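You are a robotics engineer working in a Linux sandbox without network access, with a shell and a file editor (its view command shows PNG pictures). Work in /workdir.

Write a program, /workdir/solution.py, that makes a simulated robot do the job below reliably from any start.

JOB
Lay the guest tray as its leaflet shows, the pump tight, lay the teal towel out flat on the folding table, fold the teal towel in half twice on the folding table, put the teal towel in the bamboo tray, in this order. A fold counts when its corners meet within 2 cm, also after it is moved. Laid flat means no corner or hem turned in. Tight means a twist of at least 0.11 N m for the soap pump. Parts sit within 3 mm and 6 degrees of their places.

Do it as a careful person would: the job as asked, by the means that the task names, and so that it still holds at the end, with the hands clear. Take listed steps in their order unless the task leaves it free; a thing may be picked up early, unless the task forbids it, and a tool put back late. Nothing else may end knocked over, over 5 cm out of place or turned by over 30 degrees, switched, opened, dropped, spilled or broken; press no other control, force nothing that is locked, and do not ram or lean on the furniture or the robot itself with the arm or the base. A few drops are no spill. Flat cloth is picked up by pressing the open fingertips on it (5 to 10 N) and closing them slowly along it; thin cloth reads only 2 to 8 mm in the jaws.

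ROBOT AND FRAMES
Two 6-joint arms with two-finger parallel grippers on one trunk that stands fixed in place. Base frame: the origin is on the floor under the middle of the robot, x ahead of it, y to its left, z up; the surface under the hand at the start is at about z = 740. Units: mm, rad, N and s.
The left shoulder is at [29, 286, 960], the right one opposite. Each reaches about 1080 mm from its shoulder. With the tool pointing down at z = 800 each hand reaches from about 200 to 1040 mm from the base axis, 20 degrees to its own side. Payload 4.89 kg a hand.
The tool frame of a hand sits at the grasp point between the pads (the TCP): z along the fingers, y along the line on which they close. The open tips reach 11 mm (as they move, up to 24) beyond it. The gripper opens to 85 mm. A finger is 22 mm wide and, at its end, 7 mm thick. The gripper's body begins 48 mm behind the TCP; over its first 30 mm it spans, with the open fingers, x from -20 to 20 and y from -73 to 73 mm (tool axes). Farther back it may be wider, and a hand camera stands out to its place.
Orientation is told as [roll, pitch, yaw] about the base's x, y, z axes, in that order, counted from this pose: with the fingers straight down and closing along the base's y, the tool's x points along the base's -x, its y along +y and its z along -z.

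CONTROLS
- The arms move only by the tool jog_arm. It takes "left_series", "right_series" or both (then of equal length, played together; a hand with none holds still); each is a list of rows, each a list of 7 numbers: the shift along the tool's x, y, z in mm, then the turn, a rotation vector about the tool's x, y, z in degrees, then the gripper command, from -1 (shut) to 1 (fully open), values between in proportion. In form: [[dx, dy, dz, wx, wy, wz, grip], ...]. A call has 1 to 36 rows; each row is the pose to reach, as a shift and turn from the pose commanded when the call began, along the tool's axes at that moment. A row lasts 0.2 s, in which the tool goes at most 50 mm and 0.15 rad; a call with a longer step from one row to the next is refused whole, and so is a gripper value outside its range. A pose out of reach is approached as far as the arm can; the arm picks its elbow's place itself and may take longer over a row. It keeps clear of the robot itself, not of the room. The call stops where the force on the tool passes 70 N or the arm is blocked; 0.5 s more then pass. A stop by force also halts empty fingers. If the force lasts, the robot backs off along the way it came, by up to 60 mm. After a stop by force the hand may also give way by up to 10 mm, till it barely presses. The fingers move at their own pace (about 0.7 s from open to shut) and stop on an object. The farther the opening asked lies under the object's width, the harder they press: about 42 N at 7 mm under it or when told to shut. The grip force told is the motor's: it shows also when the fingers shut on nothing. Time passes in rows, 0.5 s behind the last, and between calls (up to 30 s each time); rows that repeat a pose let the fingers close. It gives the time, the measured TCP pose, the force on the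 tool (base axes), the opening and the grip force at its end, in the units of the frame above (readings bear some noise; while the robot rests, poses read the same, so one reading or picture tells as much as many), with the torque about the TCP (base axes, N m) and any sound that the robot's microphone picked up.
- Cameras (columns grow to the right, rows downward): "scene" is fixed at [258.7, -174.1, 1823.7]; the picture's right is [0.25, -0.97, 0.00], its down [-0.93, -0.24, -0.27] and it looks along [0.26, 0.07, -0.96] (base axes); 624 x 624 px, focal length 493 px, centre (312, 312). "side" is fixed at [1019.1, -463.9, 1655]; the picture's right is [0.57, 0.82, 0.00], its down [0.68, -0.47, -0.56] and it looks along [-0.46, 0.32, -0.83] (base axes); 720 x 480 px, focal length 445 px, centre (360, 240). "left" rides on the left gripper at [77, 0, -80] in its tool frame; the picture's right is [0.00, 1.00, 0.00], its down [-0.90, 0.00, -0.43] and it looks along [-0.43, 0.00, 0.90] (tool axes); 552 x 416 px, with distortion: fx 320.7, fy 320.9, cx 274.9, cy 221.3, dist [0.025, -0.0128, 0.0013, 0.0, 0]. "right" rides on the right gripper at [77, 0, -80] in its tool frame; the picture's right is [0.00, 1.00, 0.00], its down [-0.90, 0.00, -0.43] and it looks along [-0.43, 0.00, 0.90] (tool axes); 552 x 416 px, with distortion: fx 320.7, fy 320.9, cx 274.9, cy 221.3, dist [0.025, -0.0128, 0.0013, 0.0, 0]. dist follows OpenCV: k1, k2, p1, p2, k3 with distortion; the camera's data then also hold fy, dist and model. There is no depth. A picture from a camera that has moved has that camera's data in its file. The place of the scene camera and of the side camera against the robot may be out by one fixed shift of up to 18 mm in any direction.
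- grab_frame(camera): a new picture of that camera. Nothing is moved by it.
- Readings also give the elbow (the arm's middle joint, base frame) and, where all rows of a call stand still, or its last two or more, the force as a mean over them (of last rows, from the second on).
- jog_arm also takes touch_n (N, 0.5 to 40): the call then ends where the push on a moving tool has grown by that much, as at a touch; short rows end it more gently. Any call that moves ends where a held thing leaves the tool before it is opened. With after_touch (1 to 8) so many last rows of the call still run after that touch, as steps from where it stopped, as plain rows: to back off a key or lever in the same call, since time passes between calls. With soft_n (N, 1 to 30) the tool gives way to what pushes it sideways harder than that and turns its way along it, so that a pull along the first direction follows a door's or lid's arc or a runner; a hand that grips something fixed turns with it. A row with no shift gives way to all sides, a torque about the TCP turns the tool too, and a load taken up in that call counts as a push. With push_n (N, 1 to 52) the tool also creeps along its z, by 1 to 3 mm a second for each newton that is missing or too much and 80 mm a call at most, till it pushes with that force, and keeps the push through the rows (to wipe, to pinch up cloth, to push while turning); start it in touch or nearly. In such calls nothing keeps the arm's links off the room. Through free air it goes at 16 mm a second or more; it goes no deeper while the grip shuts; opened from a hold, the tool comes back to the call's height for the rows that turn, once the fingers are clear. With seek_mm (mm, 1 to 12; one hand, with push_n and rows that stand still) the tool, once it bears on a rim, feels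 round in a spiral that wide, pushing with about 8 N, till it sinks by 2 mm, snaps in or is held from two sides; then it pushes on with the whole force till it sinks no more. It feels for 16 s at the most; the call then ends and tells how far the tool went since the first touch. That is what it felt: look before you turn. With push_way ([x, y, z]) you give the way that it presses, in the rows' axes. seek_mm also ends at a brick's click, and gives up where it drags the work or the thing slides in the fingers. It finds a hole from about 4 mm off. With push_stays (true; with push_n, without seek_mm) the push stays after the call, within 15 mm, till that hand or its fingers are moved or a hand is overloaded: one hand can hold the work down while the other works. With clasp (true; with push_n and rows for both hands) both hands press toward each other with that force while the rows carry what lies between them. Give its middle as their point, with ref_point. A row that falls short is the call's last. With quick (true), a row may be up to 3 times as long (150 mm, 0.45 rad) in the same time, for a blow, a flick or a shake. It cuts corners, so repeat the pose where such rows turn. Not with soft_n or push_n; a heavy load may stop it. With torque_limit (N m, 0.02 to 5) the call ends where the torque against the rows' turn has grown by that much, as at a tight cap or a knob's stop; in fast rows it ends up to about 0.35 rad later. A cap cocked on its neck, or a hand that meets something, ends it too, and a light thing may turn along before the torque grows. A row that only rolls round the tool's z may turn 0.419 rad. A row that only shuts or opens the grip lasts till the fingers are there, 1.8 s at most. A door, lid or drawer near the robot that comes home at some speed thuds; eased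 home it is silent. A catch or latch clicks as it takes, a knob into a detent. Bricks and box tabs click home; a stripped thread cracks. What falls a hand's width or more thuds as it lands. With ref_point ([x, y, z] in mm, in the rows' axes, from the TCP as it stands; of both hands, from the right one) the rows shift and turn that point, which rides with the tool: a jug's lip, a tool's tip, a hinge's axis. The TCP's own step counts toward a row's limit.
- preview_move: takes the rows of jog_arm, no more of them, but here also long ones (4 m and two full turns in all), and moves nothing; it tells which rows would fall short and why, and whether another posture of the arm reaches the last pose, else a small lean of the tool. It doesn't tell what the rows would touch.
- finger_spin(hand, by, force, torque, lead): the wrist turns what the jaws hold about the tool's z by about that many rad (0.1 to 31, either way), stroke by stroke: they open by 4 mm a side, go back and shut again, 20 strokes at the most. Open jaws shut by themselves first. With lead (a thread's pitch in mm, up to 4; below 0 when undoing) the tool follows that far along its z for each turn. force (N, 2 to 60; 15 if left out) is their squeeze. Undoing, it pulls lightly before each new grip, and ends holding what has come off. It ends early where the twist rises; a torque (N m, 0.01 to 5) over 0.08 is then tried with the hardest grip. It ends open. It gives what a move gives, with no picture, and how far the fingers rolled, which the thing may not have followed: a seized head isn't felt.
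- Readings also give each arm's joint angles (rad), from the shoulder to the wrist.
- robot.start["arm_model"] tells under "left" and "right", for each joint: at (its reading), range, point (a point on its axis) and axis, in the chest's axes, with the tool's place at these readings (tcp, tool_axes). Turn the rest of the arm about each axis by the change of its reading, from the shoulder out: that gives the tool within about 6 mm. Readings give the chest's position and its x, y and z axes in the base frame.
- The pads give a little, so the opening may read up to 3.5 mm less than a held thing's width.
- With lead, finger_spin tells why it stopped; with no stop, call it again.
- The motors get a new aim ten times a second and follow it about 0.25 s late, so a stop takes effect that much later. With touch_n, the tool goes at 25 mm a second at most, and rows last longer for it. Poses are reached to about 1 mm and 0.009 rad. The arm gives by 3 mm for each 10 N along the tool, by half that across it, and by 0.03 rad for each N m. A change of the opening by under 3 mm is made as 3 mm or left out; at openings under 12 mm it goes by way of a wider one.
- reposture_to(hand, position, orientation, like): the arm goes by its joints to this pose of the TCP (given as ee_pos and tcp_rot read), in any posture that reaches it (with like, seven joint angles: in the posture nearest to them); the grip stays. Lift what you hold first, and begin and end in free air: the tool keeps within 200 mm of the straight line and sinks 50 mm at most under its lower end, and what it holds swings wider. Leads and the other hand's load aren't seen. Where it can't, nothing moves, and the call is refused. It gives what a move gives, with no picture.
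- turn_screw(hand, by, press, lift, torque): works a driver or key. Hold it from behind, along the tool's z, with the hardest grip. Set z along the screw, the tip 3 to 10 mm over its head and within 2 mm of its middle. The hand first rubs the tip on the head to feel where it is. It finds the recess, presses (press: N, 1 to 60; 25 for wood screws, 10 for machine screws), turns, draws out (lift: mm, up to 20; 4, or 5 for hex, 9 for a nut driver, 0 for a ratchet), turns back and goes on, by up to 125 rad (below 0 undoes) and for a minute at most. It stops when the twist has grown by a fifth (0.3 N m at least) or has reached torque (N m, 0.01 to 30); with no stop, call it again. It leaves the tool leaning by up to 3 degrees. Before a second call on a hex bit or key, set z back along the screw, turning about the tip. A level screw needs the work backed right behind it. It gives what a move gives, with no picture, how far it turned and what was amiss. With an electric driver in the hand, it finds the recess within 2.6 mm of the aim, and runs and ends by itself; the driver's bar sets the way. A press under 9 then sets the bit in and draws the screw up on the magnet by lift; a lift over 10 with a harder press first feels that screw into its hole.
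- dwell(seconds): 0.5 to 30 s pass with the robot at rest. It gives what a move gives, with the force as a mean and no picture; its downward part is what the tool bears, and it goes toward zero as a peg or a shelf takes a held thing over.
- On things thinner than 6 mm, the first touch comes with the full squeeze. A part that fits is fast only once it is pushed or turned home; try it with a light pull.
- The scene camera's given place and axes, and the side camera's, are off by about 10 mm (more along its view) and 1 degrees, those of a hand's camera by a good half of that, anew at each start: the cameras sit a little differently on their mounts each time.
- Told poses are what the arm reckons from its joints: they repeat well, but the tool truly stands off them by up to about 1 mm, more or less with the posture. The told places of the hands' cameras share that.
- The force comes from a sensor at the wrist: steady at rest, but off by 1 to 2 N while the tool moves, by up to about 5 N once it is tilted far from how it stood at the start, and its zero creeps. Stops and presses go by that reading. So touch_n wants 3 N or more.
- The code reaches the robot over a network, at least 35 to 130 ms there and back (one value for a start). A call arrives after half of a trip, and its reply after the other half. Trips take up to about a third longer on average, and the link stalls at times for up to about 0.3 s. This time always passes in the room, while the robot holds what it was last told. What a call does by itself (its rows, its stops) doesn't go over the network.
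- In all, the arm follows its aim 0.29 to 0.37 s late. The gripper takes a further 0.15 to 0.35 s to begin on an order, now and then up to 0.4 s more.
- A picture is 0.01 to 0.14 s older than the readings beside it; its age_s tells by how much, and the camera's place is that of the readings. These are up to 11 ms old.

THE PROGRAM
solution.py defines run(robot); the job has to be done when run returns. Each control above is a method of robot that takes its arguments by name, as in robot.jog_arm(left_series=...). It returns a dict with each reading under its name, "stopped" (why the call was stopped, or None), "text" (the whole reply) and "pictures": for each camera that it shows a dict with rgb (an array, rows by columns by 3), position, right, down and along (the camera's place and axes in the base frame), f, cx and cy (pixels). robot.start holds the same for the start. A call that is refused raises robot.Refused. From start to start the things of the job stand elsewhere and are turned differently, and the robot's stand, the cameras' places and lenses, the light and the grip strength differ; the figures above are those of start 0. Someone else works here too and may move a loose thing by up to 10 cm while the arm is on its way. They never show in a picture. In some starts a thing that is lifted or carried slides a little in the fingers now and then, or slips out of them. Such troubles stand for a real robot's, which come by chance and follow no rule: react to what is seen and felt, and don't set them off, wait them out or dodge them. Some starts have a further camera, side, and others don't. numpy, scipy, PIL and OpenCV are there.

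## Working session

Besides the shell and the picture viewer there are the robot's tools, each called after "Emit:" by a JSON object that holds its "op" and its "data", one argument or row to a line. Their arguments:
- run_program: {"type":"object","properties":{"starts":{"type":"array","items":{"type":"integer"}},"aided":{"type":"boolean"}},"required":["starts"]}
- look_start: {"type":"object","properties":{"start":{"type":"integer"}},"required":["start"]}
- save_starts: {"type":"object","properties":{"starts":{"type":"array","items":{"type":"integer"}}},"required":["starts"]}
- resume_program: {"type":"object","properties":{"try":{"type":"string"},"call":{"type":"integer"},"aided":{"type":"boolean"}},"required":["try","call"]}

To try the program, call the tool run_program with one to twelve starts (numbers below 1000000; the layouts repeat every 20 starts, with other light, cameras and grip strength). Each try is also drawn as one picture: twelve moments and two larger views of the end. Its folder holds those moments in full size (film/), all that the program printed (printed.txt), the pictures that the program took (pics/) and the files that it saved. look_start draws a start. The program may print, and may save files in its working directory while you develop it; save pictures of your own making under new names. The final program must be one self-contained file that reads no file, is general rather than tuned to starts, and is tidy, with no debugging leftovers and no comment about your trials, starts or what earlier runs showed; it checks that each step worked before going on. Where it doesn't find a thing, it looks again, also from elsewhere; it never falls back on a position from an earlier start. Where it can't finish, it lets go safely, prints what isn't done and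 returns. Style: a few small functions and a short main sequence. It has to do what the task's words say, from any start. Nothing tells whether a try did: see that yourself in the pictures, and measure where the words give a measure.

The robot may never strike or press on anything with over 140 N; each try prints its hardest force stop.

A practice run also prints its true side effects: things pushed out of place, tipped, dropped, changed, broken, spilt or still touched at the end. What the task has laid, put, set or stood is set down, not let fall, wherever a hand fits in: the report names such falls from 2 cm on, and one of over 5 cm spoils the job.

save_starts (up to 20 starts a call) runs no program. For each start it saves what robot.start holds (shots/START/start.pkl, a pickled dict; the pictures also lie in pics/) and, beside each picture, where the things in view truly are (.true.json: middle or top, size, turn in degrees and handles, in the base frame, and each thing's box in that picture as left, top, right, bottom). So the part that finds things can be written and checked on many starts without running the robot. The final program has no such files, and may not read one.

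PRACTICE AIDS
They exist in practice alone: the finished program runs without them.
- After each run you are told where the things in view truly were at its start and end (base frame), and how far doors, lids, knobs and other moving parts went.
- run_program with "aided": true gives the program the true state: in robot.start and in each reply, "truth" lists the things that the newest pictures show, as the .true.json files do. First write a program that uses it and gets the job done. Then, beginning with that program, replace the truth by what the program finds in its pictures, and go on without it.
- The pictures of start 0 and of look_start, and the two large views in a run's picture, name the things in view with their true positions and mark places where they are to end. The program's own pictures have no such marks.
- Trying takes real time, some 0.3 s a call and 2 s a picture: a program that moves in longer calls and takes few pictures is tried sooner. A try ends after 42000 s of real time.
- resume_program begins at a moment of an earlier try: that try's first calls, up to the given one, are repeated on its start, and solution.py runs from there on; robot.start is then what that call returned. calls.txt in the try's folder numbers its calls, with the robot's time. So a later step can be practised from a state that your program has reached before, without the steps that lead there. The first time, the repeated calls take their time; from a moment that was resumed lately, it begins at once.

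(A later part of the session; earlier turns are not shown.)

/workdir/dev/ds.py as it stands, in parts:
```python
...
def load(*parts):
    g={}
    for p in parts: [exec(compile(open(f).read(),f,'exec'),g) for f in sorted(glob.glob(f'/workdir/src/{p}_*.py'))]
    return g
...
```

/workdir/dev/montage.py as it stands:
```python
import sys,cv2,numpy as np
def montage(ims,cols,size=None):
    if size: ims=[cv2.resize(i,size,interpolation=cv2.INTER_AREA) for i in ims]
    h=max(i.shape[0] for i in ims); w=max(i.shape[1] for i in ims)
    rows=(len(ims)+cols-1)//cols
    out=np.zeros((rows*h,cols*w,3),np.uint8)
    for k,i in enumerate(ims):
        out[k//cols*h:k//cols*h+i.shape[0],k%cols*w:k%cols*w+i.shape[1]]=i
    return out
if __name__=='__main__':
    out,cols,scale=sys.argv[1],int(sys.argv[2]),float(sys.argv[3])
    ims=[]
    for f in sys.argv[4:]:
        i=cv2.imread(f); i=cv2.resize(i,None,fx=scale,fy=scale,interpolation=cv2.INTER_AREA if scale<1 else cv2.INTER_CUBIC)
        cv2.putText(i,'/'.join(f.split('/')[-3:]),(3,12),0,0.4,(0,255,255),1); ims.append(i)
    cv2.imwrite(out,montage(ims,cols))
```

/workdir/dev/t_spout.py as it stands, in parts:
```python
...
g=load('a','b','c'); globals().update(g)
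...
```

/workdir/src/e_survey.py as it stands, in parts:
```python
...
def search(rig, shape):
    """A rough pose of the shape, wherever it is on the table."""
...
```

```bash
cd /workdir; for d in runs/015_start*; do echo == $d; grep -h -E -A1 "drop |sought|stroke|on bottle" $d/log.txt | sed 's/  */ /g' | cut -c1-190 | head -9; done | head -70; sed -n 915,932p runs/015_start*0/solution.py | head -20
```

```text
== runs/015_start0
 148.7 drop 0 0 False [0.63, -0.56, 40.3]
 154.7 dropped [0.73, 0.04, 2.8] [0.5, -0.5, 0.3]
--
 172.2 sought [0.63, -2.06, -1.9] [-0.1, 3.7, 9.1] 
 pump [0.0, -1.0] yaw 90.0 tilt 1 [777.0, 872.0] bottle [676.0, -417.0, 789.0] [0.1, -1.0]
 176.9 stroke 180.88 [-0.1, -0.5, -3.6] [0.17, -0.12, 0.04] [0.9, 1.9, 4.4] False
 pump [-0.0, 1.0] yaw -89.0 tilt 0 [776.0, 870.0] bottle [676.0, -418.0, 789.0] [0.0, -0.5]
 192.8 stroke 361.02 [0.2, 0.4, -2.9] [0.25, -0.09, 0.03] [1.6, 1.6, 3.8] False
 pump [0.0, -1.0] yaw 91.0 tilt 1 [774.0, 869.0] bottle [676.0, -418.0, 789.0] [0.3, 0.4]
== runs/015_start1
== runs/015_start3
 84.2 sought [-1.68, -0.54, 4.0] stopped in row 3 (right hand): it sank and bears again, or is held from two sides; the commanded pose is now the measured one
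 95.3 tray [553.39, -535.51, 740.0, -0.24] 0.92
== runs/015_start5
== runs/015_start7
 161.0 drop 0 0 False [-0.15, 0.29, 39.4]
 163.9 dropped [0.05, 0.09, 4.5] [-0.3, 0.5, 0.9]
--
 181.2 sought [0.95, 0.69, 1.4] [-3.5, -1.6, 9.0] 
 pump [0.0, 0.0] yaw 39.0 tilt 9 [778.0, 878.0] bottle [697.0, -183.0, 789.0] [-0.3, 1.1]
 185.7 stroke 181.0 [-0.1, 0.6, -2.8] [-0.08, 0.09, 0.02] [-1.6, -1.4, 3.5] False
 pump [0.0, 0.0] yaw -137.0 tilt 0 [776.0, 870.0] bottle [696.0, -183.0, 789.0] [0.6, 1.7]
 204.5 stroke 361.08 [-0.7, -1.1, -2.7] [0.03, 0.2, 0.0] [-3.0, -1.0, 5.3] False
 pump [-0.0, 1.0] yaw 43.0 tilt 1 [774.0, 869.0] bottle [697.0, -182.0, 789.0] [-1.0, -1.0]
== runs/015_start9
        rig.move(hand, at(rig.position(hand), over[2]))
    raise Trouble("the pump's tube did not go into the bottle")


def seat_collar(rig, hand):
    """Lowers the collar onto the neck and feels for the start of the thread."""
    seat = at(neck(rig), TIP_ON_NECK + COLLAR)
    if not rig.move(hand, seat + UP * 14, touch_n=4):
        rig.settle(hand, seat + UP * 14, rig.axes(hand))
        rig.shift(hand, -UP * 28, touch_n=4)
    note("dropped", rig.position(hand) - seat, rig.force(hand))
    rig.steps(hand, np.zeros((3, 6)), push_n=8, seek_mm=3)
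    note("sought", rig.position(hand) - seat, rig.force(hand), (rig.state["stopped"] or "")[30:60])


def twist(rig, hand, angle):
    """Turns the held collar clockwise; tells whether it became tight."""
    goal, rest = rig.yaw(hand) - angle, rig.state[hand + "_ft_torque"][2]
```

```bash
cd /workdir; grep -H -B1 -A4 "trouble lay_part.*left the tool" runs/0[123]*_start*/log.txt | grep -v " tray " | sed 's#runs/##; s#/log.txt##; s/  */ /g' | cut -c1-130; ls runs/035_start68/pics | head -5; ls runs/035_start68/pics | wc -l; cat runs/035_start68/pics/$(ls runs/035_start68/pics | grep json | sed -n 20p) | head -c 600
```

```text
016_start21- 102.9 locate bottle right [583.22, 208.72, 741.1, 0.02] 0.88
016_start21: 116.9 trouble lay_part stopped in row 3 (right hand): the held thing left the tool; the commanded pose is now the mea
016_start21- 138.9 locate bottle right [675.3, 173.97, 725.7, 0.69] 0.25
016_start21- 203.4 trouble lay_part the bottle is not to be seen
016_start21- 223.1 locate bottle right [674.71, 173.47, 727.21, 0.68] 0.24
016_start21- 288.1 trouble lay_part the bottle is not to be seen
--
016_start30- 654.7 locate soap right [409.52, 386.46, 744.83, -0.07] 1.0
016_start30: 670.6 trouble lay_part stopped in row 3 (right hand): the held thing left the tool; the commanded pose is now the mea
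016_start30- 695.5 locate soap right [406.95, 394.35, 749.94, -0.18] 0.18
016_start30- 744.9 locate soap left [920.01, 117.8, 719.05, 0.37] 0.22
016_start30- 815.4 locate soap left [1431.2, 103.44, 742.0, 1.04] 0.0
016_start30- 890.7 trouble lay_part the soap is not seen well enough to be gripped
--
019_start50- 62.5 locate bottle left [571.17, 415.79, 743.7, 1.57] 0.9
019_start50: 74.9 trouble lay_part stopped in row 3 (left hand): the held thing left the tool; the commanded pose is now the measu
019_start50- 120.1 locate bottle left [570.82, 412.46, 743.61, 0.02] 0.91
019_start50- 157.9 locate bottle right [483.41, -120.62, 741.09, 0.02] 0.86
019_start50- 174.9 inserted bottle [-0.45, -0.07, 20.2]
--
019_start50- 891.1 locate dish right [483.41, -120.83, 741.23, -0.02] 1.0
019_start50: 903.4 trouble lay_part stopped in row 4 (right hand): the held thing left the tool; the commanded pose is now the mea
019_start50- 932.4 locate dish right [481.54, -119.98, 741.14, -0.04] 1.0
019_start50- 958.7 inserted dish [0.08, -0.17, 1.3]
--
019_start50-1031.0 locate soap right [451.61, 351.03, 744.62, -0.05] 1.0
019_start50:1042.6 trouble lay_part stopped in row 4 (right hand): the held thing left the tool; the commanded pose is now the mea
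019_start50-1073.1 locate soap right [453.47, 347.73, 743.88, -0.0] 1.0
019_start50-1095.3 inserted soap [-0.14, 0.18, -0.9]
--
035_start61- 509.3 locate soap left [511.3, 408.02, 745.38, 0.01] 1.0
035_start61: 521.0 trouble lay_part Trouble('stopped in row 4 (left hand): the held thing left the tool; the commanded pose is now
035_start61- 552.0 locate soap left [508.79, 407.09, 744.85, 0.13] 1.0
035_start61- 590.6 locate soap right [614.95, 206.58, 740.87, 0.12] 1.0
035_start61- 612.0 inserted soap [0.54, -0.32, 1.1]
--
035_start68- 356.7 locate soap right [359.95, 256.29, 743.79, 0.02] 1.0
035_start68: 374.4 trouble lay_part Trouble('stopped in row 4 (right hand): the held thing left the tool; the commanded pose is no
035_start68- 403.8 locate soap right [352.08, 269.36, 747.84, -0.51] 0.94
035_start68- 413.9 width 40.4 38
035_start68- 415.3 trouble lay_part Trouble('the fingers did not close on the thing') 
--
035_start77- 95.3 locate bottle right [527.63, 333.78, 745.2, 1.44] 0.64
035_start77: 106.4 trouble lay_part Trouble('stopped in row 3 (right hand): the held thing left the tool; the commanded pose is no
035_start77- 136.5 locate bottle right [521.28, 333.0, 745.83, -0.05] 0.71
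035_start77- 164.0 inserted bottle [0.37, 0.18, 1.8]
000_left.json
000_left.png
000_right.json
000_right.png
000_scene.json
258
{"position": [561.5, -473.3, 1054.6], "right": [-0.9979, -0.0641, 0.0013], "down": [-0.0573, 0.9011, 0.4298], "along": [-0.0287, 0.4288, -0.9029], "f": 320.7, "cx": 274.9, "cy": 221.3, "fy": 320.9, "dist": [0.025, -0.0128, 0.0013, 0.0, 0], "model": "radial", "age_s": 0.077}
```

```bash
cd /workdir; python3 -c "
import json,glob
f=sorted(glob.glob('shots/*/pics/*scene.true.json'))[0]; d=json.load(open(f)); d=d['things'] if isinstance(d,dict) else d
for x in d: print(x)" | cut -c1-330; cd dev; python3 - <<'EOF'
import glob,cv2,json,re
from montage import montage
ims=[]
for run,t0 in (('016_start21',118),('016_start30',672),('035_start68',376)):
    calls=[l.split() for l in open(f'/workdir/runs/{run}/calls.txt') if l[0].isdigit()]
    n=[int(c[0]) for c in calls if float(c[1])>t0 and c[3]=='grab_frame']
    files=sorted(glob.glob(f'/workdir/runs/{run}/pics/*.png')); g=[int(c[0]) for c in calls if c[3]=='grab_frame']
    k=g.index(n[0]); own=[f for f in files if not f.split('/')[-1].startswith('000')]
    print(run,len(g),len(own),own[k])
    for f in own[k+6:k+8]: ims.append(cv2.imread(f))
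cv2.imwrite('/workdir/view/a.png',montage(ims,2))
EOF
```

```text
{'name': 'bamboo tray', 'centre': [556.0, -456.0, 750.0], 'size': [226.0, 324.0, 20.0], 'yaw': -100.0, 'tilt': 0, 'foot_top_z': [740.0, 760.0], 'box': [389, 277, 518, 434]}
{'name': 'square soap bottle', 'centre': [571.0, 256.0, 788.0], 'size': [44.0, 44.0, 88.0], 'yaw': -95.0, 'tilt': 0, 'foot_top_z': [744.0, 832.0], 'box': [139, 247, 172, 280]}
{'name': 'soap dish', 'centre': [483.0, 228.0, 757.0], 'size': [80.0, 54.0, 27.0], 'yaw': -95.0, 'tilt': 0, 'foot_top_z': [744.0, 771.0], 'box': [137, 289, 181, 324]}
{'name': 'guest soap', 'centre': [406.0, 235.0, 755.0], 'size': [64.0, 38.0, 22.0], 'yaw': -95.0, 'tilt': 0, 'foot_top_z': [744.0, 766.0], 'box': [130, 326, 163, 350]}
{'name': 'soap pump', 'centre': [556.0, 187.0, 801.0], 'size': [30.0, 47.0, 94.0], 'yaw': -95.0, 'tilt': 0, 'foot_top_z': [754.0, 848.0], 'box': [172, 259, 190, 278]}
{'name': 'teal towel', 'centre': [594.0, -110.0, 764.0], 'corners': [[705.0, -64.0, 754.0], [456.0, -43.0, 743.0], [451.0, -85.0, 755.0], [652.0, -179.0, 773.0]], 'top_z': 813.0, 'own_corners': [[611.0, -95.0, 743.0], [705.0, -64.0, 754.0], [593.0, -188.0, 782.0], [456.0, -43.0, 743.0]], 'lies_open': 0.24, 'box': [273, 246, 352,
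{'name': 'folding table', 'top': [740.0, -330.0, 740.0], 'size': [1420.0, 780.0], 'yaw': -90.0}
{'name': 'bamboo tray', 'top': [511.0, -448.0, 745.0], 'size': [214.0, 220.0], 'yaw': -100.0}
{'name': 'soap things tray', 'centre': [488.0, 228.0, 773.0], 'size': [150.0, 250.0, 66.0], 'yaw': -95.0, 'tilt': 0, 'foot_top_z': [740.0, 806.0], 'box': [110, 249, 211, 366]}
{'name': 'guest tray leaflet', 'centre': [886.0, -125.0, 873.0], 'size': [420.0, 193.0, 265.0], 'yaw': -100.0, 'tilt': 0, 'foot_top_z': [740.0, 1005.0], 'box': [255, 62, 470, 247]}
016_start21 68 68 /workdir/runs/016_start21/pics/086_left.png
016_start30 185 185 /workdir/runs/016_start30/pics/377_left.png
035_start68 125 125 /workdir/runs/035_start68/pics/245_left.png
```

View /workdir/view/a.png

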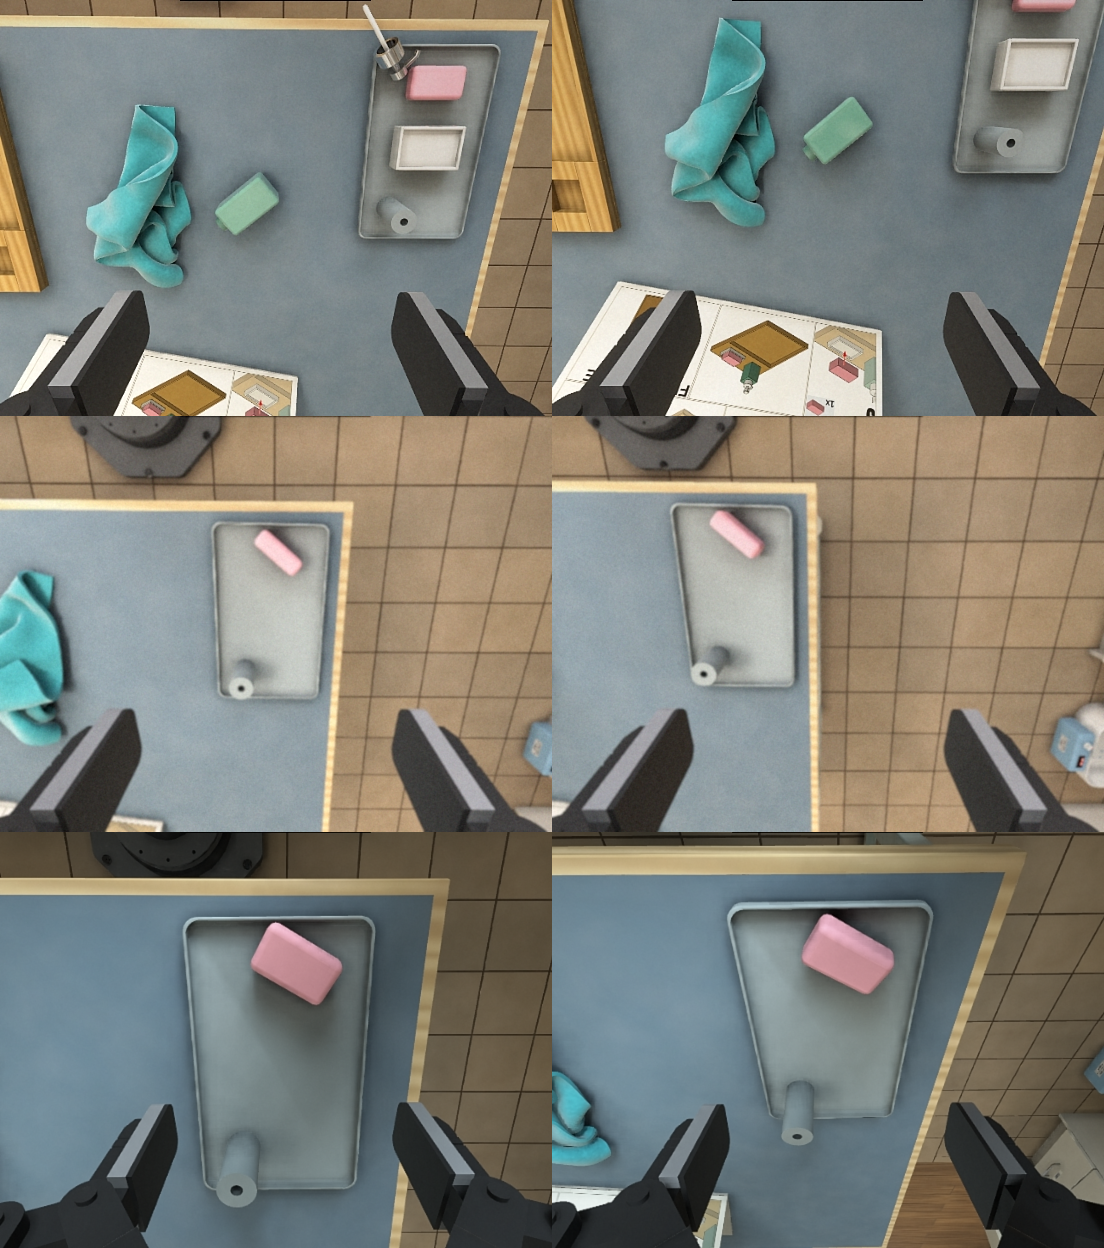

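```bash
cd /workdir; sed -n '/done the bottle/,/handed/p' runs/035_start69/log.txt | cut -c1-150 | head -24; awk '$2>186 && $2<206' runs/035_start69/calls.txt | tr '\n' ';'; grep -h -B3 "mount_pump.*not get there" runs/019_start*/log.txt | cut -c1-130; grep -c handed runs/0{19,35}_start*/log.txt | tr '\n' ' '; head -4 runs/035_start77/log.txt; ls -d runs/*_start4 runs/*_start24 runs/*_start104 shots/4 shots/24 2>/dev/null; cd dev; python3 -c "
import cv2,glob
from montage import montage
import numpy as np
fs=['/workdir/shots/4/pics/000_left.png','/workdir/shots/4/pics/000_right.png']
cv2.imwrite('/workdir/view/a.png',montage([cv2.imread(f) for f in fs],2))
r=[]
for f in glob.glob('/workdir/runs/*/pics/000_left.png')+glob.glob('/workdir/runs/*/pics/000_right.png')+glob.glob('/workdir/shots/*/pics/000_[lr]*t.png'):
    import re; s=int(re.search(r'(?:start|shots/)(\d+)',f).group(1)); r.append((int(np.median(cv2.imread(f))),s,f[-9:-4]))
r=sorted(set(r)); print(len({x[1] for x in r}),r[:6],r[-8:])"
```

```text
 126.2 done the bottle in its pocket
 140.3 standing [514.48, 337.62, 754.0] [0.53, 0.85, 0.0] 0.39
 151.9 close [518.67, 332.66, 754.0] [0.71, -0.71, -0.0] 0.35
 151.9 lying [493.28, 338.03, 791.47] [-0.11, -0.89, -0.45] 0.91
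 172.4 close [492.09, 336.39, 792.81] [-0.09, -0.87, -0.49] 0.9
 190.8 lying grip 58 True 13.3
 202.5 trouble mount_pump Trouble('the arm does not get there') 
 244.1 standing [516.13, 332.38, 754.0] [0.63, -0.78, -0.0] 0.35
 244.1 lying [432.23, 89.06, 751.01] [-0.18, 0.94, 0.3] 0.24
 258.3 standing [501.32, 357.86, 754.0] [-0.99, 0.1, 0.0] 0.25
 258.3 lying [296.54, 487.94, 741.57] [0.02, -0.98, 0.19] 0.09
 272.5 standing [524.04, 84.2, 754.0] [-0.67, -0.74, 0.0] 0.28
 272.5 lying [421.8, 128.71, 744.31] [0.23, -0.78, 0.58] 0.33
 286.8 standing [669.8, 577.72, 754.0] [0.42, -0.91, -0.0] 0.21
 286.8 lying [453.3, 512.77, 742.47] [0.88, 0.27, 0.4] 0.07
 301.2 standing [796.12, 156.36, 754.0] [0.99, 0.1, 0.0] 0.42
 312.8 close [785.64, 147.32, 754.0] [0.97, 0.26, 0.0] 0.15
 312.8 lying [550.82, 14.35, 743.83] [0.61, 0.47, 0.63] 0.08
 330.7 standing [575.35, -242.15, 754.0] [0.8, -0.6, -0.0] 0.35
 330.7 lying [473.81, -71.5, 772.09] [-0.86, -0.48, -0.2] 0.95
 355.6 close [473.85, -72.51, 772.28] [-0.84, -0.47, -0.27] 0.92
 374.1 lying grip 58 False 15.87
 398.2 handed [3.3, 0.7, -1.4] [0.0, -2.8, 2.3]
86 186.3 s jog_arm;87 190.8 s jog_arm;88 191.7 s jog_arm;89 192.9 s jog_arm;90 197.0 s jog_arm;91 202.5 s jog_arm; 116.6 lying [493.15, 338.02, 793.14] [-0.07, -0.84, -0.53] 0.91
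 138.3 close [493.27, 336.98, 793.76] [-0.09, -0.86, -0.49] 0.94
 157.4 lying grip 58 True 13.4
 169.2 trouble mount_pump the arm does not get there
--
 193.2 lying [453.51, -179.73, 771.56] [0.97, 0.07, -0.23] 0.96
 214.4 close [454.02, -180.1, 772.2] [0.96, 0.09, -0.28] 0.96
 226.6 lying grip 58 False 15.2
 242.6 trouble mount_pump the arm does not get there
runs/019_start41/log.txt:1 runs/019_start43/log.txt:1 runs/019_start45/log.txt:1 runs/019_start49/log.txt:1 runs/019_start50/log.txt:1 runs/019_start52/log.txt:0 runs/019_start53/log.txt:1 runs/019_start55/log.txt:1 runs/019_start56/log.txt:1 runs/019_start59/log.txt:1 runs/035_start60/log.txt:0 runs/035_start61/log.txt:1 runs/035_start62/log.txt:0 runs/035_start63/log.txt:1 runs/035_start65/log.txt:1 runs/035_start66/log.txt:0 runs/035_start67/log.txt:0 runs/035_start68/log.txt:0 runs/035_start69/log.txt:1 runs/035_start70/log.txt:1 runs/035_start73/log.txt:1 runs/035_start77/log.txt:1   23.0 calibration right 0 [0.0, 0.0, 0.0, 0.0, 0.0, 0.0] 0
  23.0 trouble survey Trouble("the right camera's pictures do not agree") 
  58.0 calibration right 1.0 [-9.16, 3.99, 4.11, 7.23, -0.94, -5.32] 1
  77.7 calibration left 0.82 [4.94, -0.82, 11.35, 7.32, 11.67, 8.99] 3
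runs/008_start104
runs/014_start4
runs/016_start24
shots/4
66 [(97, 68, 'right'), (99, 6, '_left'), (103, 0, 'right'), (105, 33, '_left'), (105, 104, 'right'), (106, 8, 'right')] [(156, 32, 'right'), (158, 5, '_left'), (159, 67, '_left'), (160, 69, '_left'), (163, 60, '_left'), (164, 41, '_left'), (169, 70, '_left'), (240, 4, '_left')]
```

View /workdir/view/a.png

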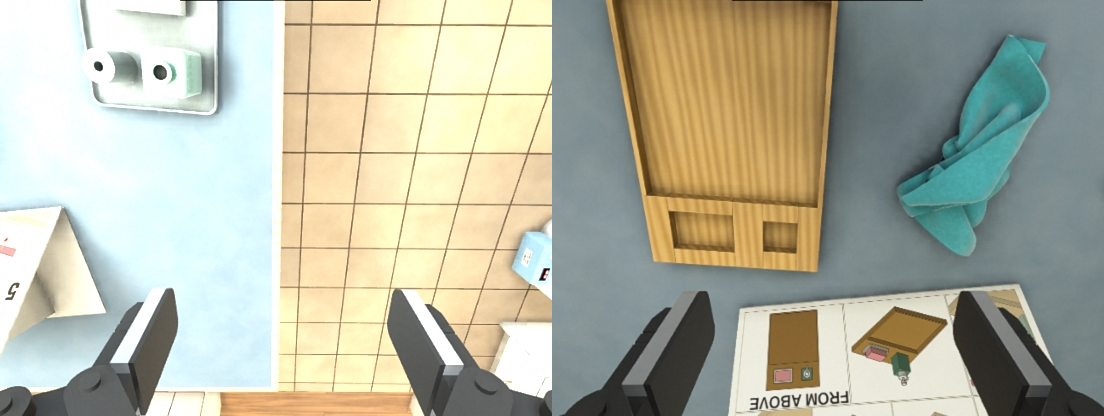

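```bash
cd /workdir && ls src dev && wc -l src/*.py && cat src/a_base.py src/b_view.py src/c_fit.py
```

```text
dev:
build.sh
colors.py
crop.py
dbg.py
ds.py
e1.py
e2.py
e3.py
e4.py
e5.py
e6.py
e7.py
ed.py
fa.py
fb.py
fc.py
fd.py
fe.py
ff.py
ff2.py
fg.py
fh.py
fi.py
final.py
fj.py
fk.py
fl.py
full.py
lib0.py
lib1.py
lint.py
logs.sh
montage.py
plot.py
pumps.py
rec.py
show.sh
t_cal.py
t_corner.py
t_det.py
t_det2.py
t_det3.py
t_lay.py
t_map.py
t_pd.py
t_pocket.py
t_pump.py
t_pump2.py
t_pv.py
t_shape.py
t_spout.py
truth_table.py
tw.py

src:
a_base.py
b_view.py
c_fit.py
c_pump.py
c_table.py
d_rig.py
e_survey.py
f_parts.py
g_pump.py
h_outline.py
i_cloth.py
j_towel.py
z_main.py
   58 src/a_base.py
   49 src/b_view.py
  117 src/c_fit.py
  150 src/c_pump.py
   42 src/c_table.py
  165 src/d_rig.py
   92 src/e_survey.py
  122 src/f_parts.py
  215 src/g_pump.py
  117 src/h_outline.py
  135 src/i_cloth.py
  158 src/j_towel.py
   34 src/z_main.py
 1454 total
"""Lays the guest tray, flattens and folds the teal towel, and puts it in the bamboo tray."""
from collections import namedtuple
from contextlib import suppress
from itertools import combinations, product

import cv2
import numpy as np
from numpy.linalg import norm
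from scipy import ndimage
from scipy.optimize import least_squares
from scipy.spatial.transform import Rotation

HANDS = ("left", "right")
TABLE = 740.0
UP = np.array([0.0, 0.0, 1.0])


class Trouble(Exception):
    """A step did not work."""


# ---------------------------------------------------------------- geometry

def unit(v):
    return np.asarray(v, float) / max(norm(v), 1e-9)


def at(xy, z):
    return np.array([xy[0], xy[1], z], float)


def heading(angle):
    return np.array([np.cos(angle), np.sin(angle)])


def bearing(v):
    return np.arctan2(v[1], v[0])


def across(v):
    return np.array([-v[1], v[0]])


def wrap(angle, period=2 * np.pi, near=0.0):
    return (angle - near + period / 2) % period - period / 2 + near


def turn(vector):
    return Rotation.from_rotvec(vector).as_matrix()


def tool_axes(yaw=0.0, pitch=0.0, roll=0.0):
    return Rotation.from_euler("xyz", [roll, pitch, yaw]).as_matrix() @ np.diag([-1.0, 1.0, -1.0])


def placed(points, pose):
    """Points of a thing's own frame in the base frame; pose is x, y, z of its foot and its yaw."""
    return np.asarray(points, float) @ turn(UP * pose[3]).T + pose[:3]


# ---------------------------------------------------------------- pictures

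class View:
    """An undistorted hand-camera picture; mount is the camera's measured offset (mm, rad)."""

    def __init__(self, picture, mount, shut=False):
        self.focal = np.array([picture["f"], picture.get("fy", picture["f"])])
        self.centre = np.array([picture["cx"], picture["cy"]])
        lens = np.r_[np.c_[np.diag(self.focal), self.centre], [UP]]
        height, width = picture["rgb"].shape[:2]
        maps = cv2.initUndistortRectifyMap(lens, np.array(picture.get("dist", np.zeros(5)), float), None,
                                           lens, (width, height), cv2.CV_32FC1)
        self.rgb = cv2.remap(picture["rgb"].astype(np.float32), *maps, cv2.INTER_LINEAR,
                             borderMode=cv2.BORDER_REPLICATE)
        self.told = np.array(picture["position"]), np.c_[picture["right"], picture["down"], picture["along"]]
        self.mount = mount
        column, row = maps
        aside = abs(column - width / 2)
        fingers = (row > 262) & (aside < row - 205 if shut else aside > 100)
        self.clear = ~fingers & (np.minimum(column, row) > 2) & (column < width - 3) & (row < height - 3)

    def frame(self):
        origin, axes = self.told
        return origin + axes @ self.mount[:3], axes @ turn(self.mount[3:])

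    def project(self, points):
        origin, axes = self.frame()
        seen = (points - origin) @ axes
        return seen[..., :2] / np.maximum(seen[..., 2:], 1) * self.focal + self.centre

    def scale(self, points):
        """Pixels per mm at these points."""
        origin, axes = self.frame()
        return self.focal[0] / np.maximum((points - origin) @ axes[:, 2], 1)

    def level(self, colour):
        return colour(*self.rgb.transpose(2, 0, 1))

    def on_level(self, pixels, z):
        origin, axes = self.frame()
        flat = (np.asarray(pixels, float) - self.centre) / self.focal
        rays = flat @ axes[:, :2].T + axes[:, 2]
        return origin + rays * (z - origin[2]) / np.minimum(rays[..., 2:], -0.05)

    def sample(self, image, pixels):
        """Values of an image at a 2-D array of pixels; zero outside it."""
        return cv2.remap(image.astype(np.float32), pixels.astype(np.float32), None, cv2.INTER_LINEAR)


# ---------------------------------------------------------------- rigid things

Shape = namedtuple("Shape", "name size radius mouth colour")
TRAY = Shape("bamboo tray", (324, 226, 20), 0, 0, lambda r, g, b: r + 0.3 * g - 1.3 * b)
BOTTLE = Shape("bottle", (44, 44, 73), 3, 15, lambda r, g, b: np.minimum(g - r, 2 * (g - b)))
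DISH = Shape("dish", (54, 80, 27), 1, 0, lambda r, g, b: 0.6 * np.minimum(r, np.minimum(g, b)) - np.maximum(r - g - 25, 0))
SOAP = Shape("soap", (38, 64, 22), 5, 0, lambda r, g, b: 1.3 * r - 1.9 * g + 0.6 * b)
MOUTH_RADIUS = 7.0
Edges = namedtuple("Edges", "points normals targets weights share")


def corners_of(size, inset=0.0):
    half = np.array(size) / 2
    return np.array(list(product((-1, 1), repeat=3))) * (half - inset) + UP * half[2]


def trace(view, level, points, pose, normals, reach, swell=0.0, weight=1.0):
    """Finds the steepest fall of level along each outline point's normal."""
    world = placed(points, pose)
    start = view.project(world)
    steps = np.arange(-reach - 3, reach + 3.1, 0.5)
    lines = start[:, None] + (swell * view.scale(world)[:, None] + steps)[..., None] * normals[:, None]
    values = view.sample(level, lines)
    fall = -ndimage.gaussian_filter1d(values, 2.0, axis=1, order=1)
    rows, best = np.arange(len(fall)), fall[:, 6:-6].argmax(1) + 6
    before, peak, after = (fall[rows, best + k] for k in (-1, 0, 1))
    offset = steps[best] + 0.25 * (after - before) / np.maximum(2 * peak - before - after, 1e-6)
    visible = view.sample(view.clear, lines).min(1) > 0.99
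    good = visible & (values[rows, best - 6] - values[rows, best + 6] > 10) & (peak >= np.maximum(before, after))
    return Edges(points, normals, (start * normals).sum(1) + offset, good * weight, visible)


def find_edges(view, shape, pose, reach):
    """The picture's edges near the shape's outline and, for the bottle, near its mouth."""
    own = corners_of(shape.size, shape.radius)
    pixels = view.project(placed(own, pose))
    hull = cv2.convexHull(pixels.astype(np.float32), returnPoints=False).ravel()
    points, normals = [], []
    for a, b in zip(hull, np.roll(hull, -1)):
        share = np.linspace(0.08, 0.92, int(np.clip(norm(pixels[b] - pixels[a]) / 3, 1, 30)))[:, None]
        points.append(own[a] + share * (own[b] - own[a]))
        normals.append(np.ones_like(share) * unit(-across(pixels[b] - pixels[a])))
    outline = trace(view, view.level(shape.colour), np.concatenate(points), pose, np.concatenate(normals),
                    reach, shape.radius, 0.25 if shape.mouth else 1.0)
    if not shape.mouth:
        return outline
    ring = np.array([at(MOUTH_RADIUS * heading(a), shape.size[2] + shape.mouth) for a in np.arange(24) * np.pi / 12])
    pixels = view.project(placed(ring, pose))
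    normals = np.array([unit(across(d)) for d in np.roll(pixels, 1, 0) - np.roll(pixels, -1, 0)])
    normals *= np.sign((normals * (pixels - pixels.mean(0))).sum())
    mouth = trace(view, -0.3 * view.rgb[..., 1], ring, pose, normals, min(reach, 5))
    return Edges(*map(np.concatenate, zip(outline, mouth)))


def edge_errors(view, edges, pose):
    return (view.project(placed(edges.points, pose)) * edges.normals).sum(1) - edges.targets


def fit_pose(views, shape, pose, give=0.0):
    """Refines a pose, its height only as far as give lets it; also tells what share of the outline is confirmed."""
    pose, free = np.array(pose, float), np.array([1, 1, give, 0.02])
    slack = 0 if views[0].mount.any() else 0.03 * shape.size[0] * views[0].scale(pose[:3]) + 0.5

    def errors(step, edges):
        return np.concatenate([edge_errors(v, e, pose + step * free) * e.weights for v, e in edges] + [step * 0.02])

    for reach in np.array([8, 8, 5, 3, 2]) + slack:
        edges = [(view, find_edges(view, shape, pose, reach)) for view in views]
        pose += least_squares(errors, np.zeros(4), args=(edges,), loss="cauchy", f_scale=reach / 5, max_nfev=10).x * free
    agree = np.concatenate([(e.weights > 0) & (abs(edge_errors(v, e, pose)) < 1.4 + slack) for v, e in edges])
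    return pose, agree.sum() / max(sum(e.share.sum() for _, e in edges), (0.4 if shape is TRAY else 0.75) * len(agree))


def blobs(view, shape, foot):
    """Rough poses of the patches that have the shape's colour and size."""
    level = cv2.GaussianBlur(view.level(shape.colour), (0, 0), 1.2)
    size, found = np.array(shape.size[:2]), []
    for cut in np.linspace(np.percentile(level, 30), level[view.clear].max(), 10)[-2:0:-1]:
        patches = cv2.morphologyEx(np.uint8((level > cut) & view.clear), cv2.MORPH_OPEN, np.ones((5, 5)))
        for contour in cv2.findContours(patches, cv2.RETR_EXTERNAL, cv2.CHAIN_APPROX_SIMPLE)[0]:
            flat = view.on_level(contour[:, 0], foot + shape.size[2] * 0.6)[:, :2]
            middle, sides, angle = cv2.minAreaRect(flat.astype(np.float32))
            for quarter in (0, 1):
                extra = np.roll(sides, quarter) - size
                pose = np.r_[middle, foot, wrap(np.radians(angle + 90 * quarter), np.pi)]
                new = all(norm((pose - other) * [1, 1, 0, 30]) > 6 for other in found)
                if new and np.all((extra > -0.22 * size) & (extra < 0.1 * size + 0.7 * shape.size[2])):
                    found.append(pose)
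    return found


def detect(view, shape, foot, guess=None):
    """The shape's pose in one picture, or None."""
    fits = [] if guess is None else [fit_pose([view], shape, guess)]
    if not fits or fits[0][1] < 0.7:
        fits += [fit_pose([view], shape, pose) for pose in blobs(view, shape, foot)]
    pose, share = max(fits, key=lambda fit: fit[1], default=(None, 0))
    return pose if share > 0.55 else None


def calibrate(views, things):
    """Fits the views' shared camera mount together with the poses of things, a list of (shape, pose)."""
    mount, scale = views[0].mount, np.array([1, 1, 1, 0.002, 0.002, 0.002])
    poses = np.array([pose for _, pose in things])

    def errors(x, edges):
        mount[:], poses[:, [0, 1, 3]] = x[:6] * scale, x[6:].reshape(-1, 3) * [1, 1, 0.01]
        return np.concatenate([edge_errors(v, e, poses[k]) * e.weights for v, k, e in edges] + [x[:6] * 0.15])

    for reach in (14, 9, 5, 3, 2):
        edges = [(v, k, find_edges(v, shape, poses[k], reach)) for v in views for k, (shape, _) in enumerate(things)]
        start = np.r_[mount / scale, (poses[:, [0, 1, 3]] / [1, 1, 0.01]).ravel()]
        errors(least_squares(errors, start, args=(edges,), loss="cauchy", f_scale=reach / 5, max_nfev=12).x, edges)
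    agree = np.concatenate([((e.weights > 0) & (abs(edge_errors(v, e, poses[k])) < 1))[e.share] for v, k, e in edges])
    return poses, agree.mean()
```

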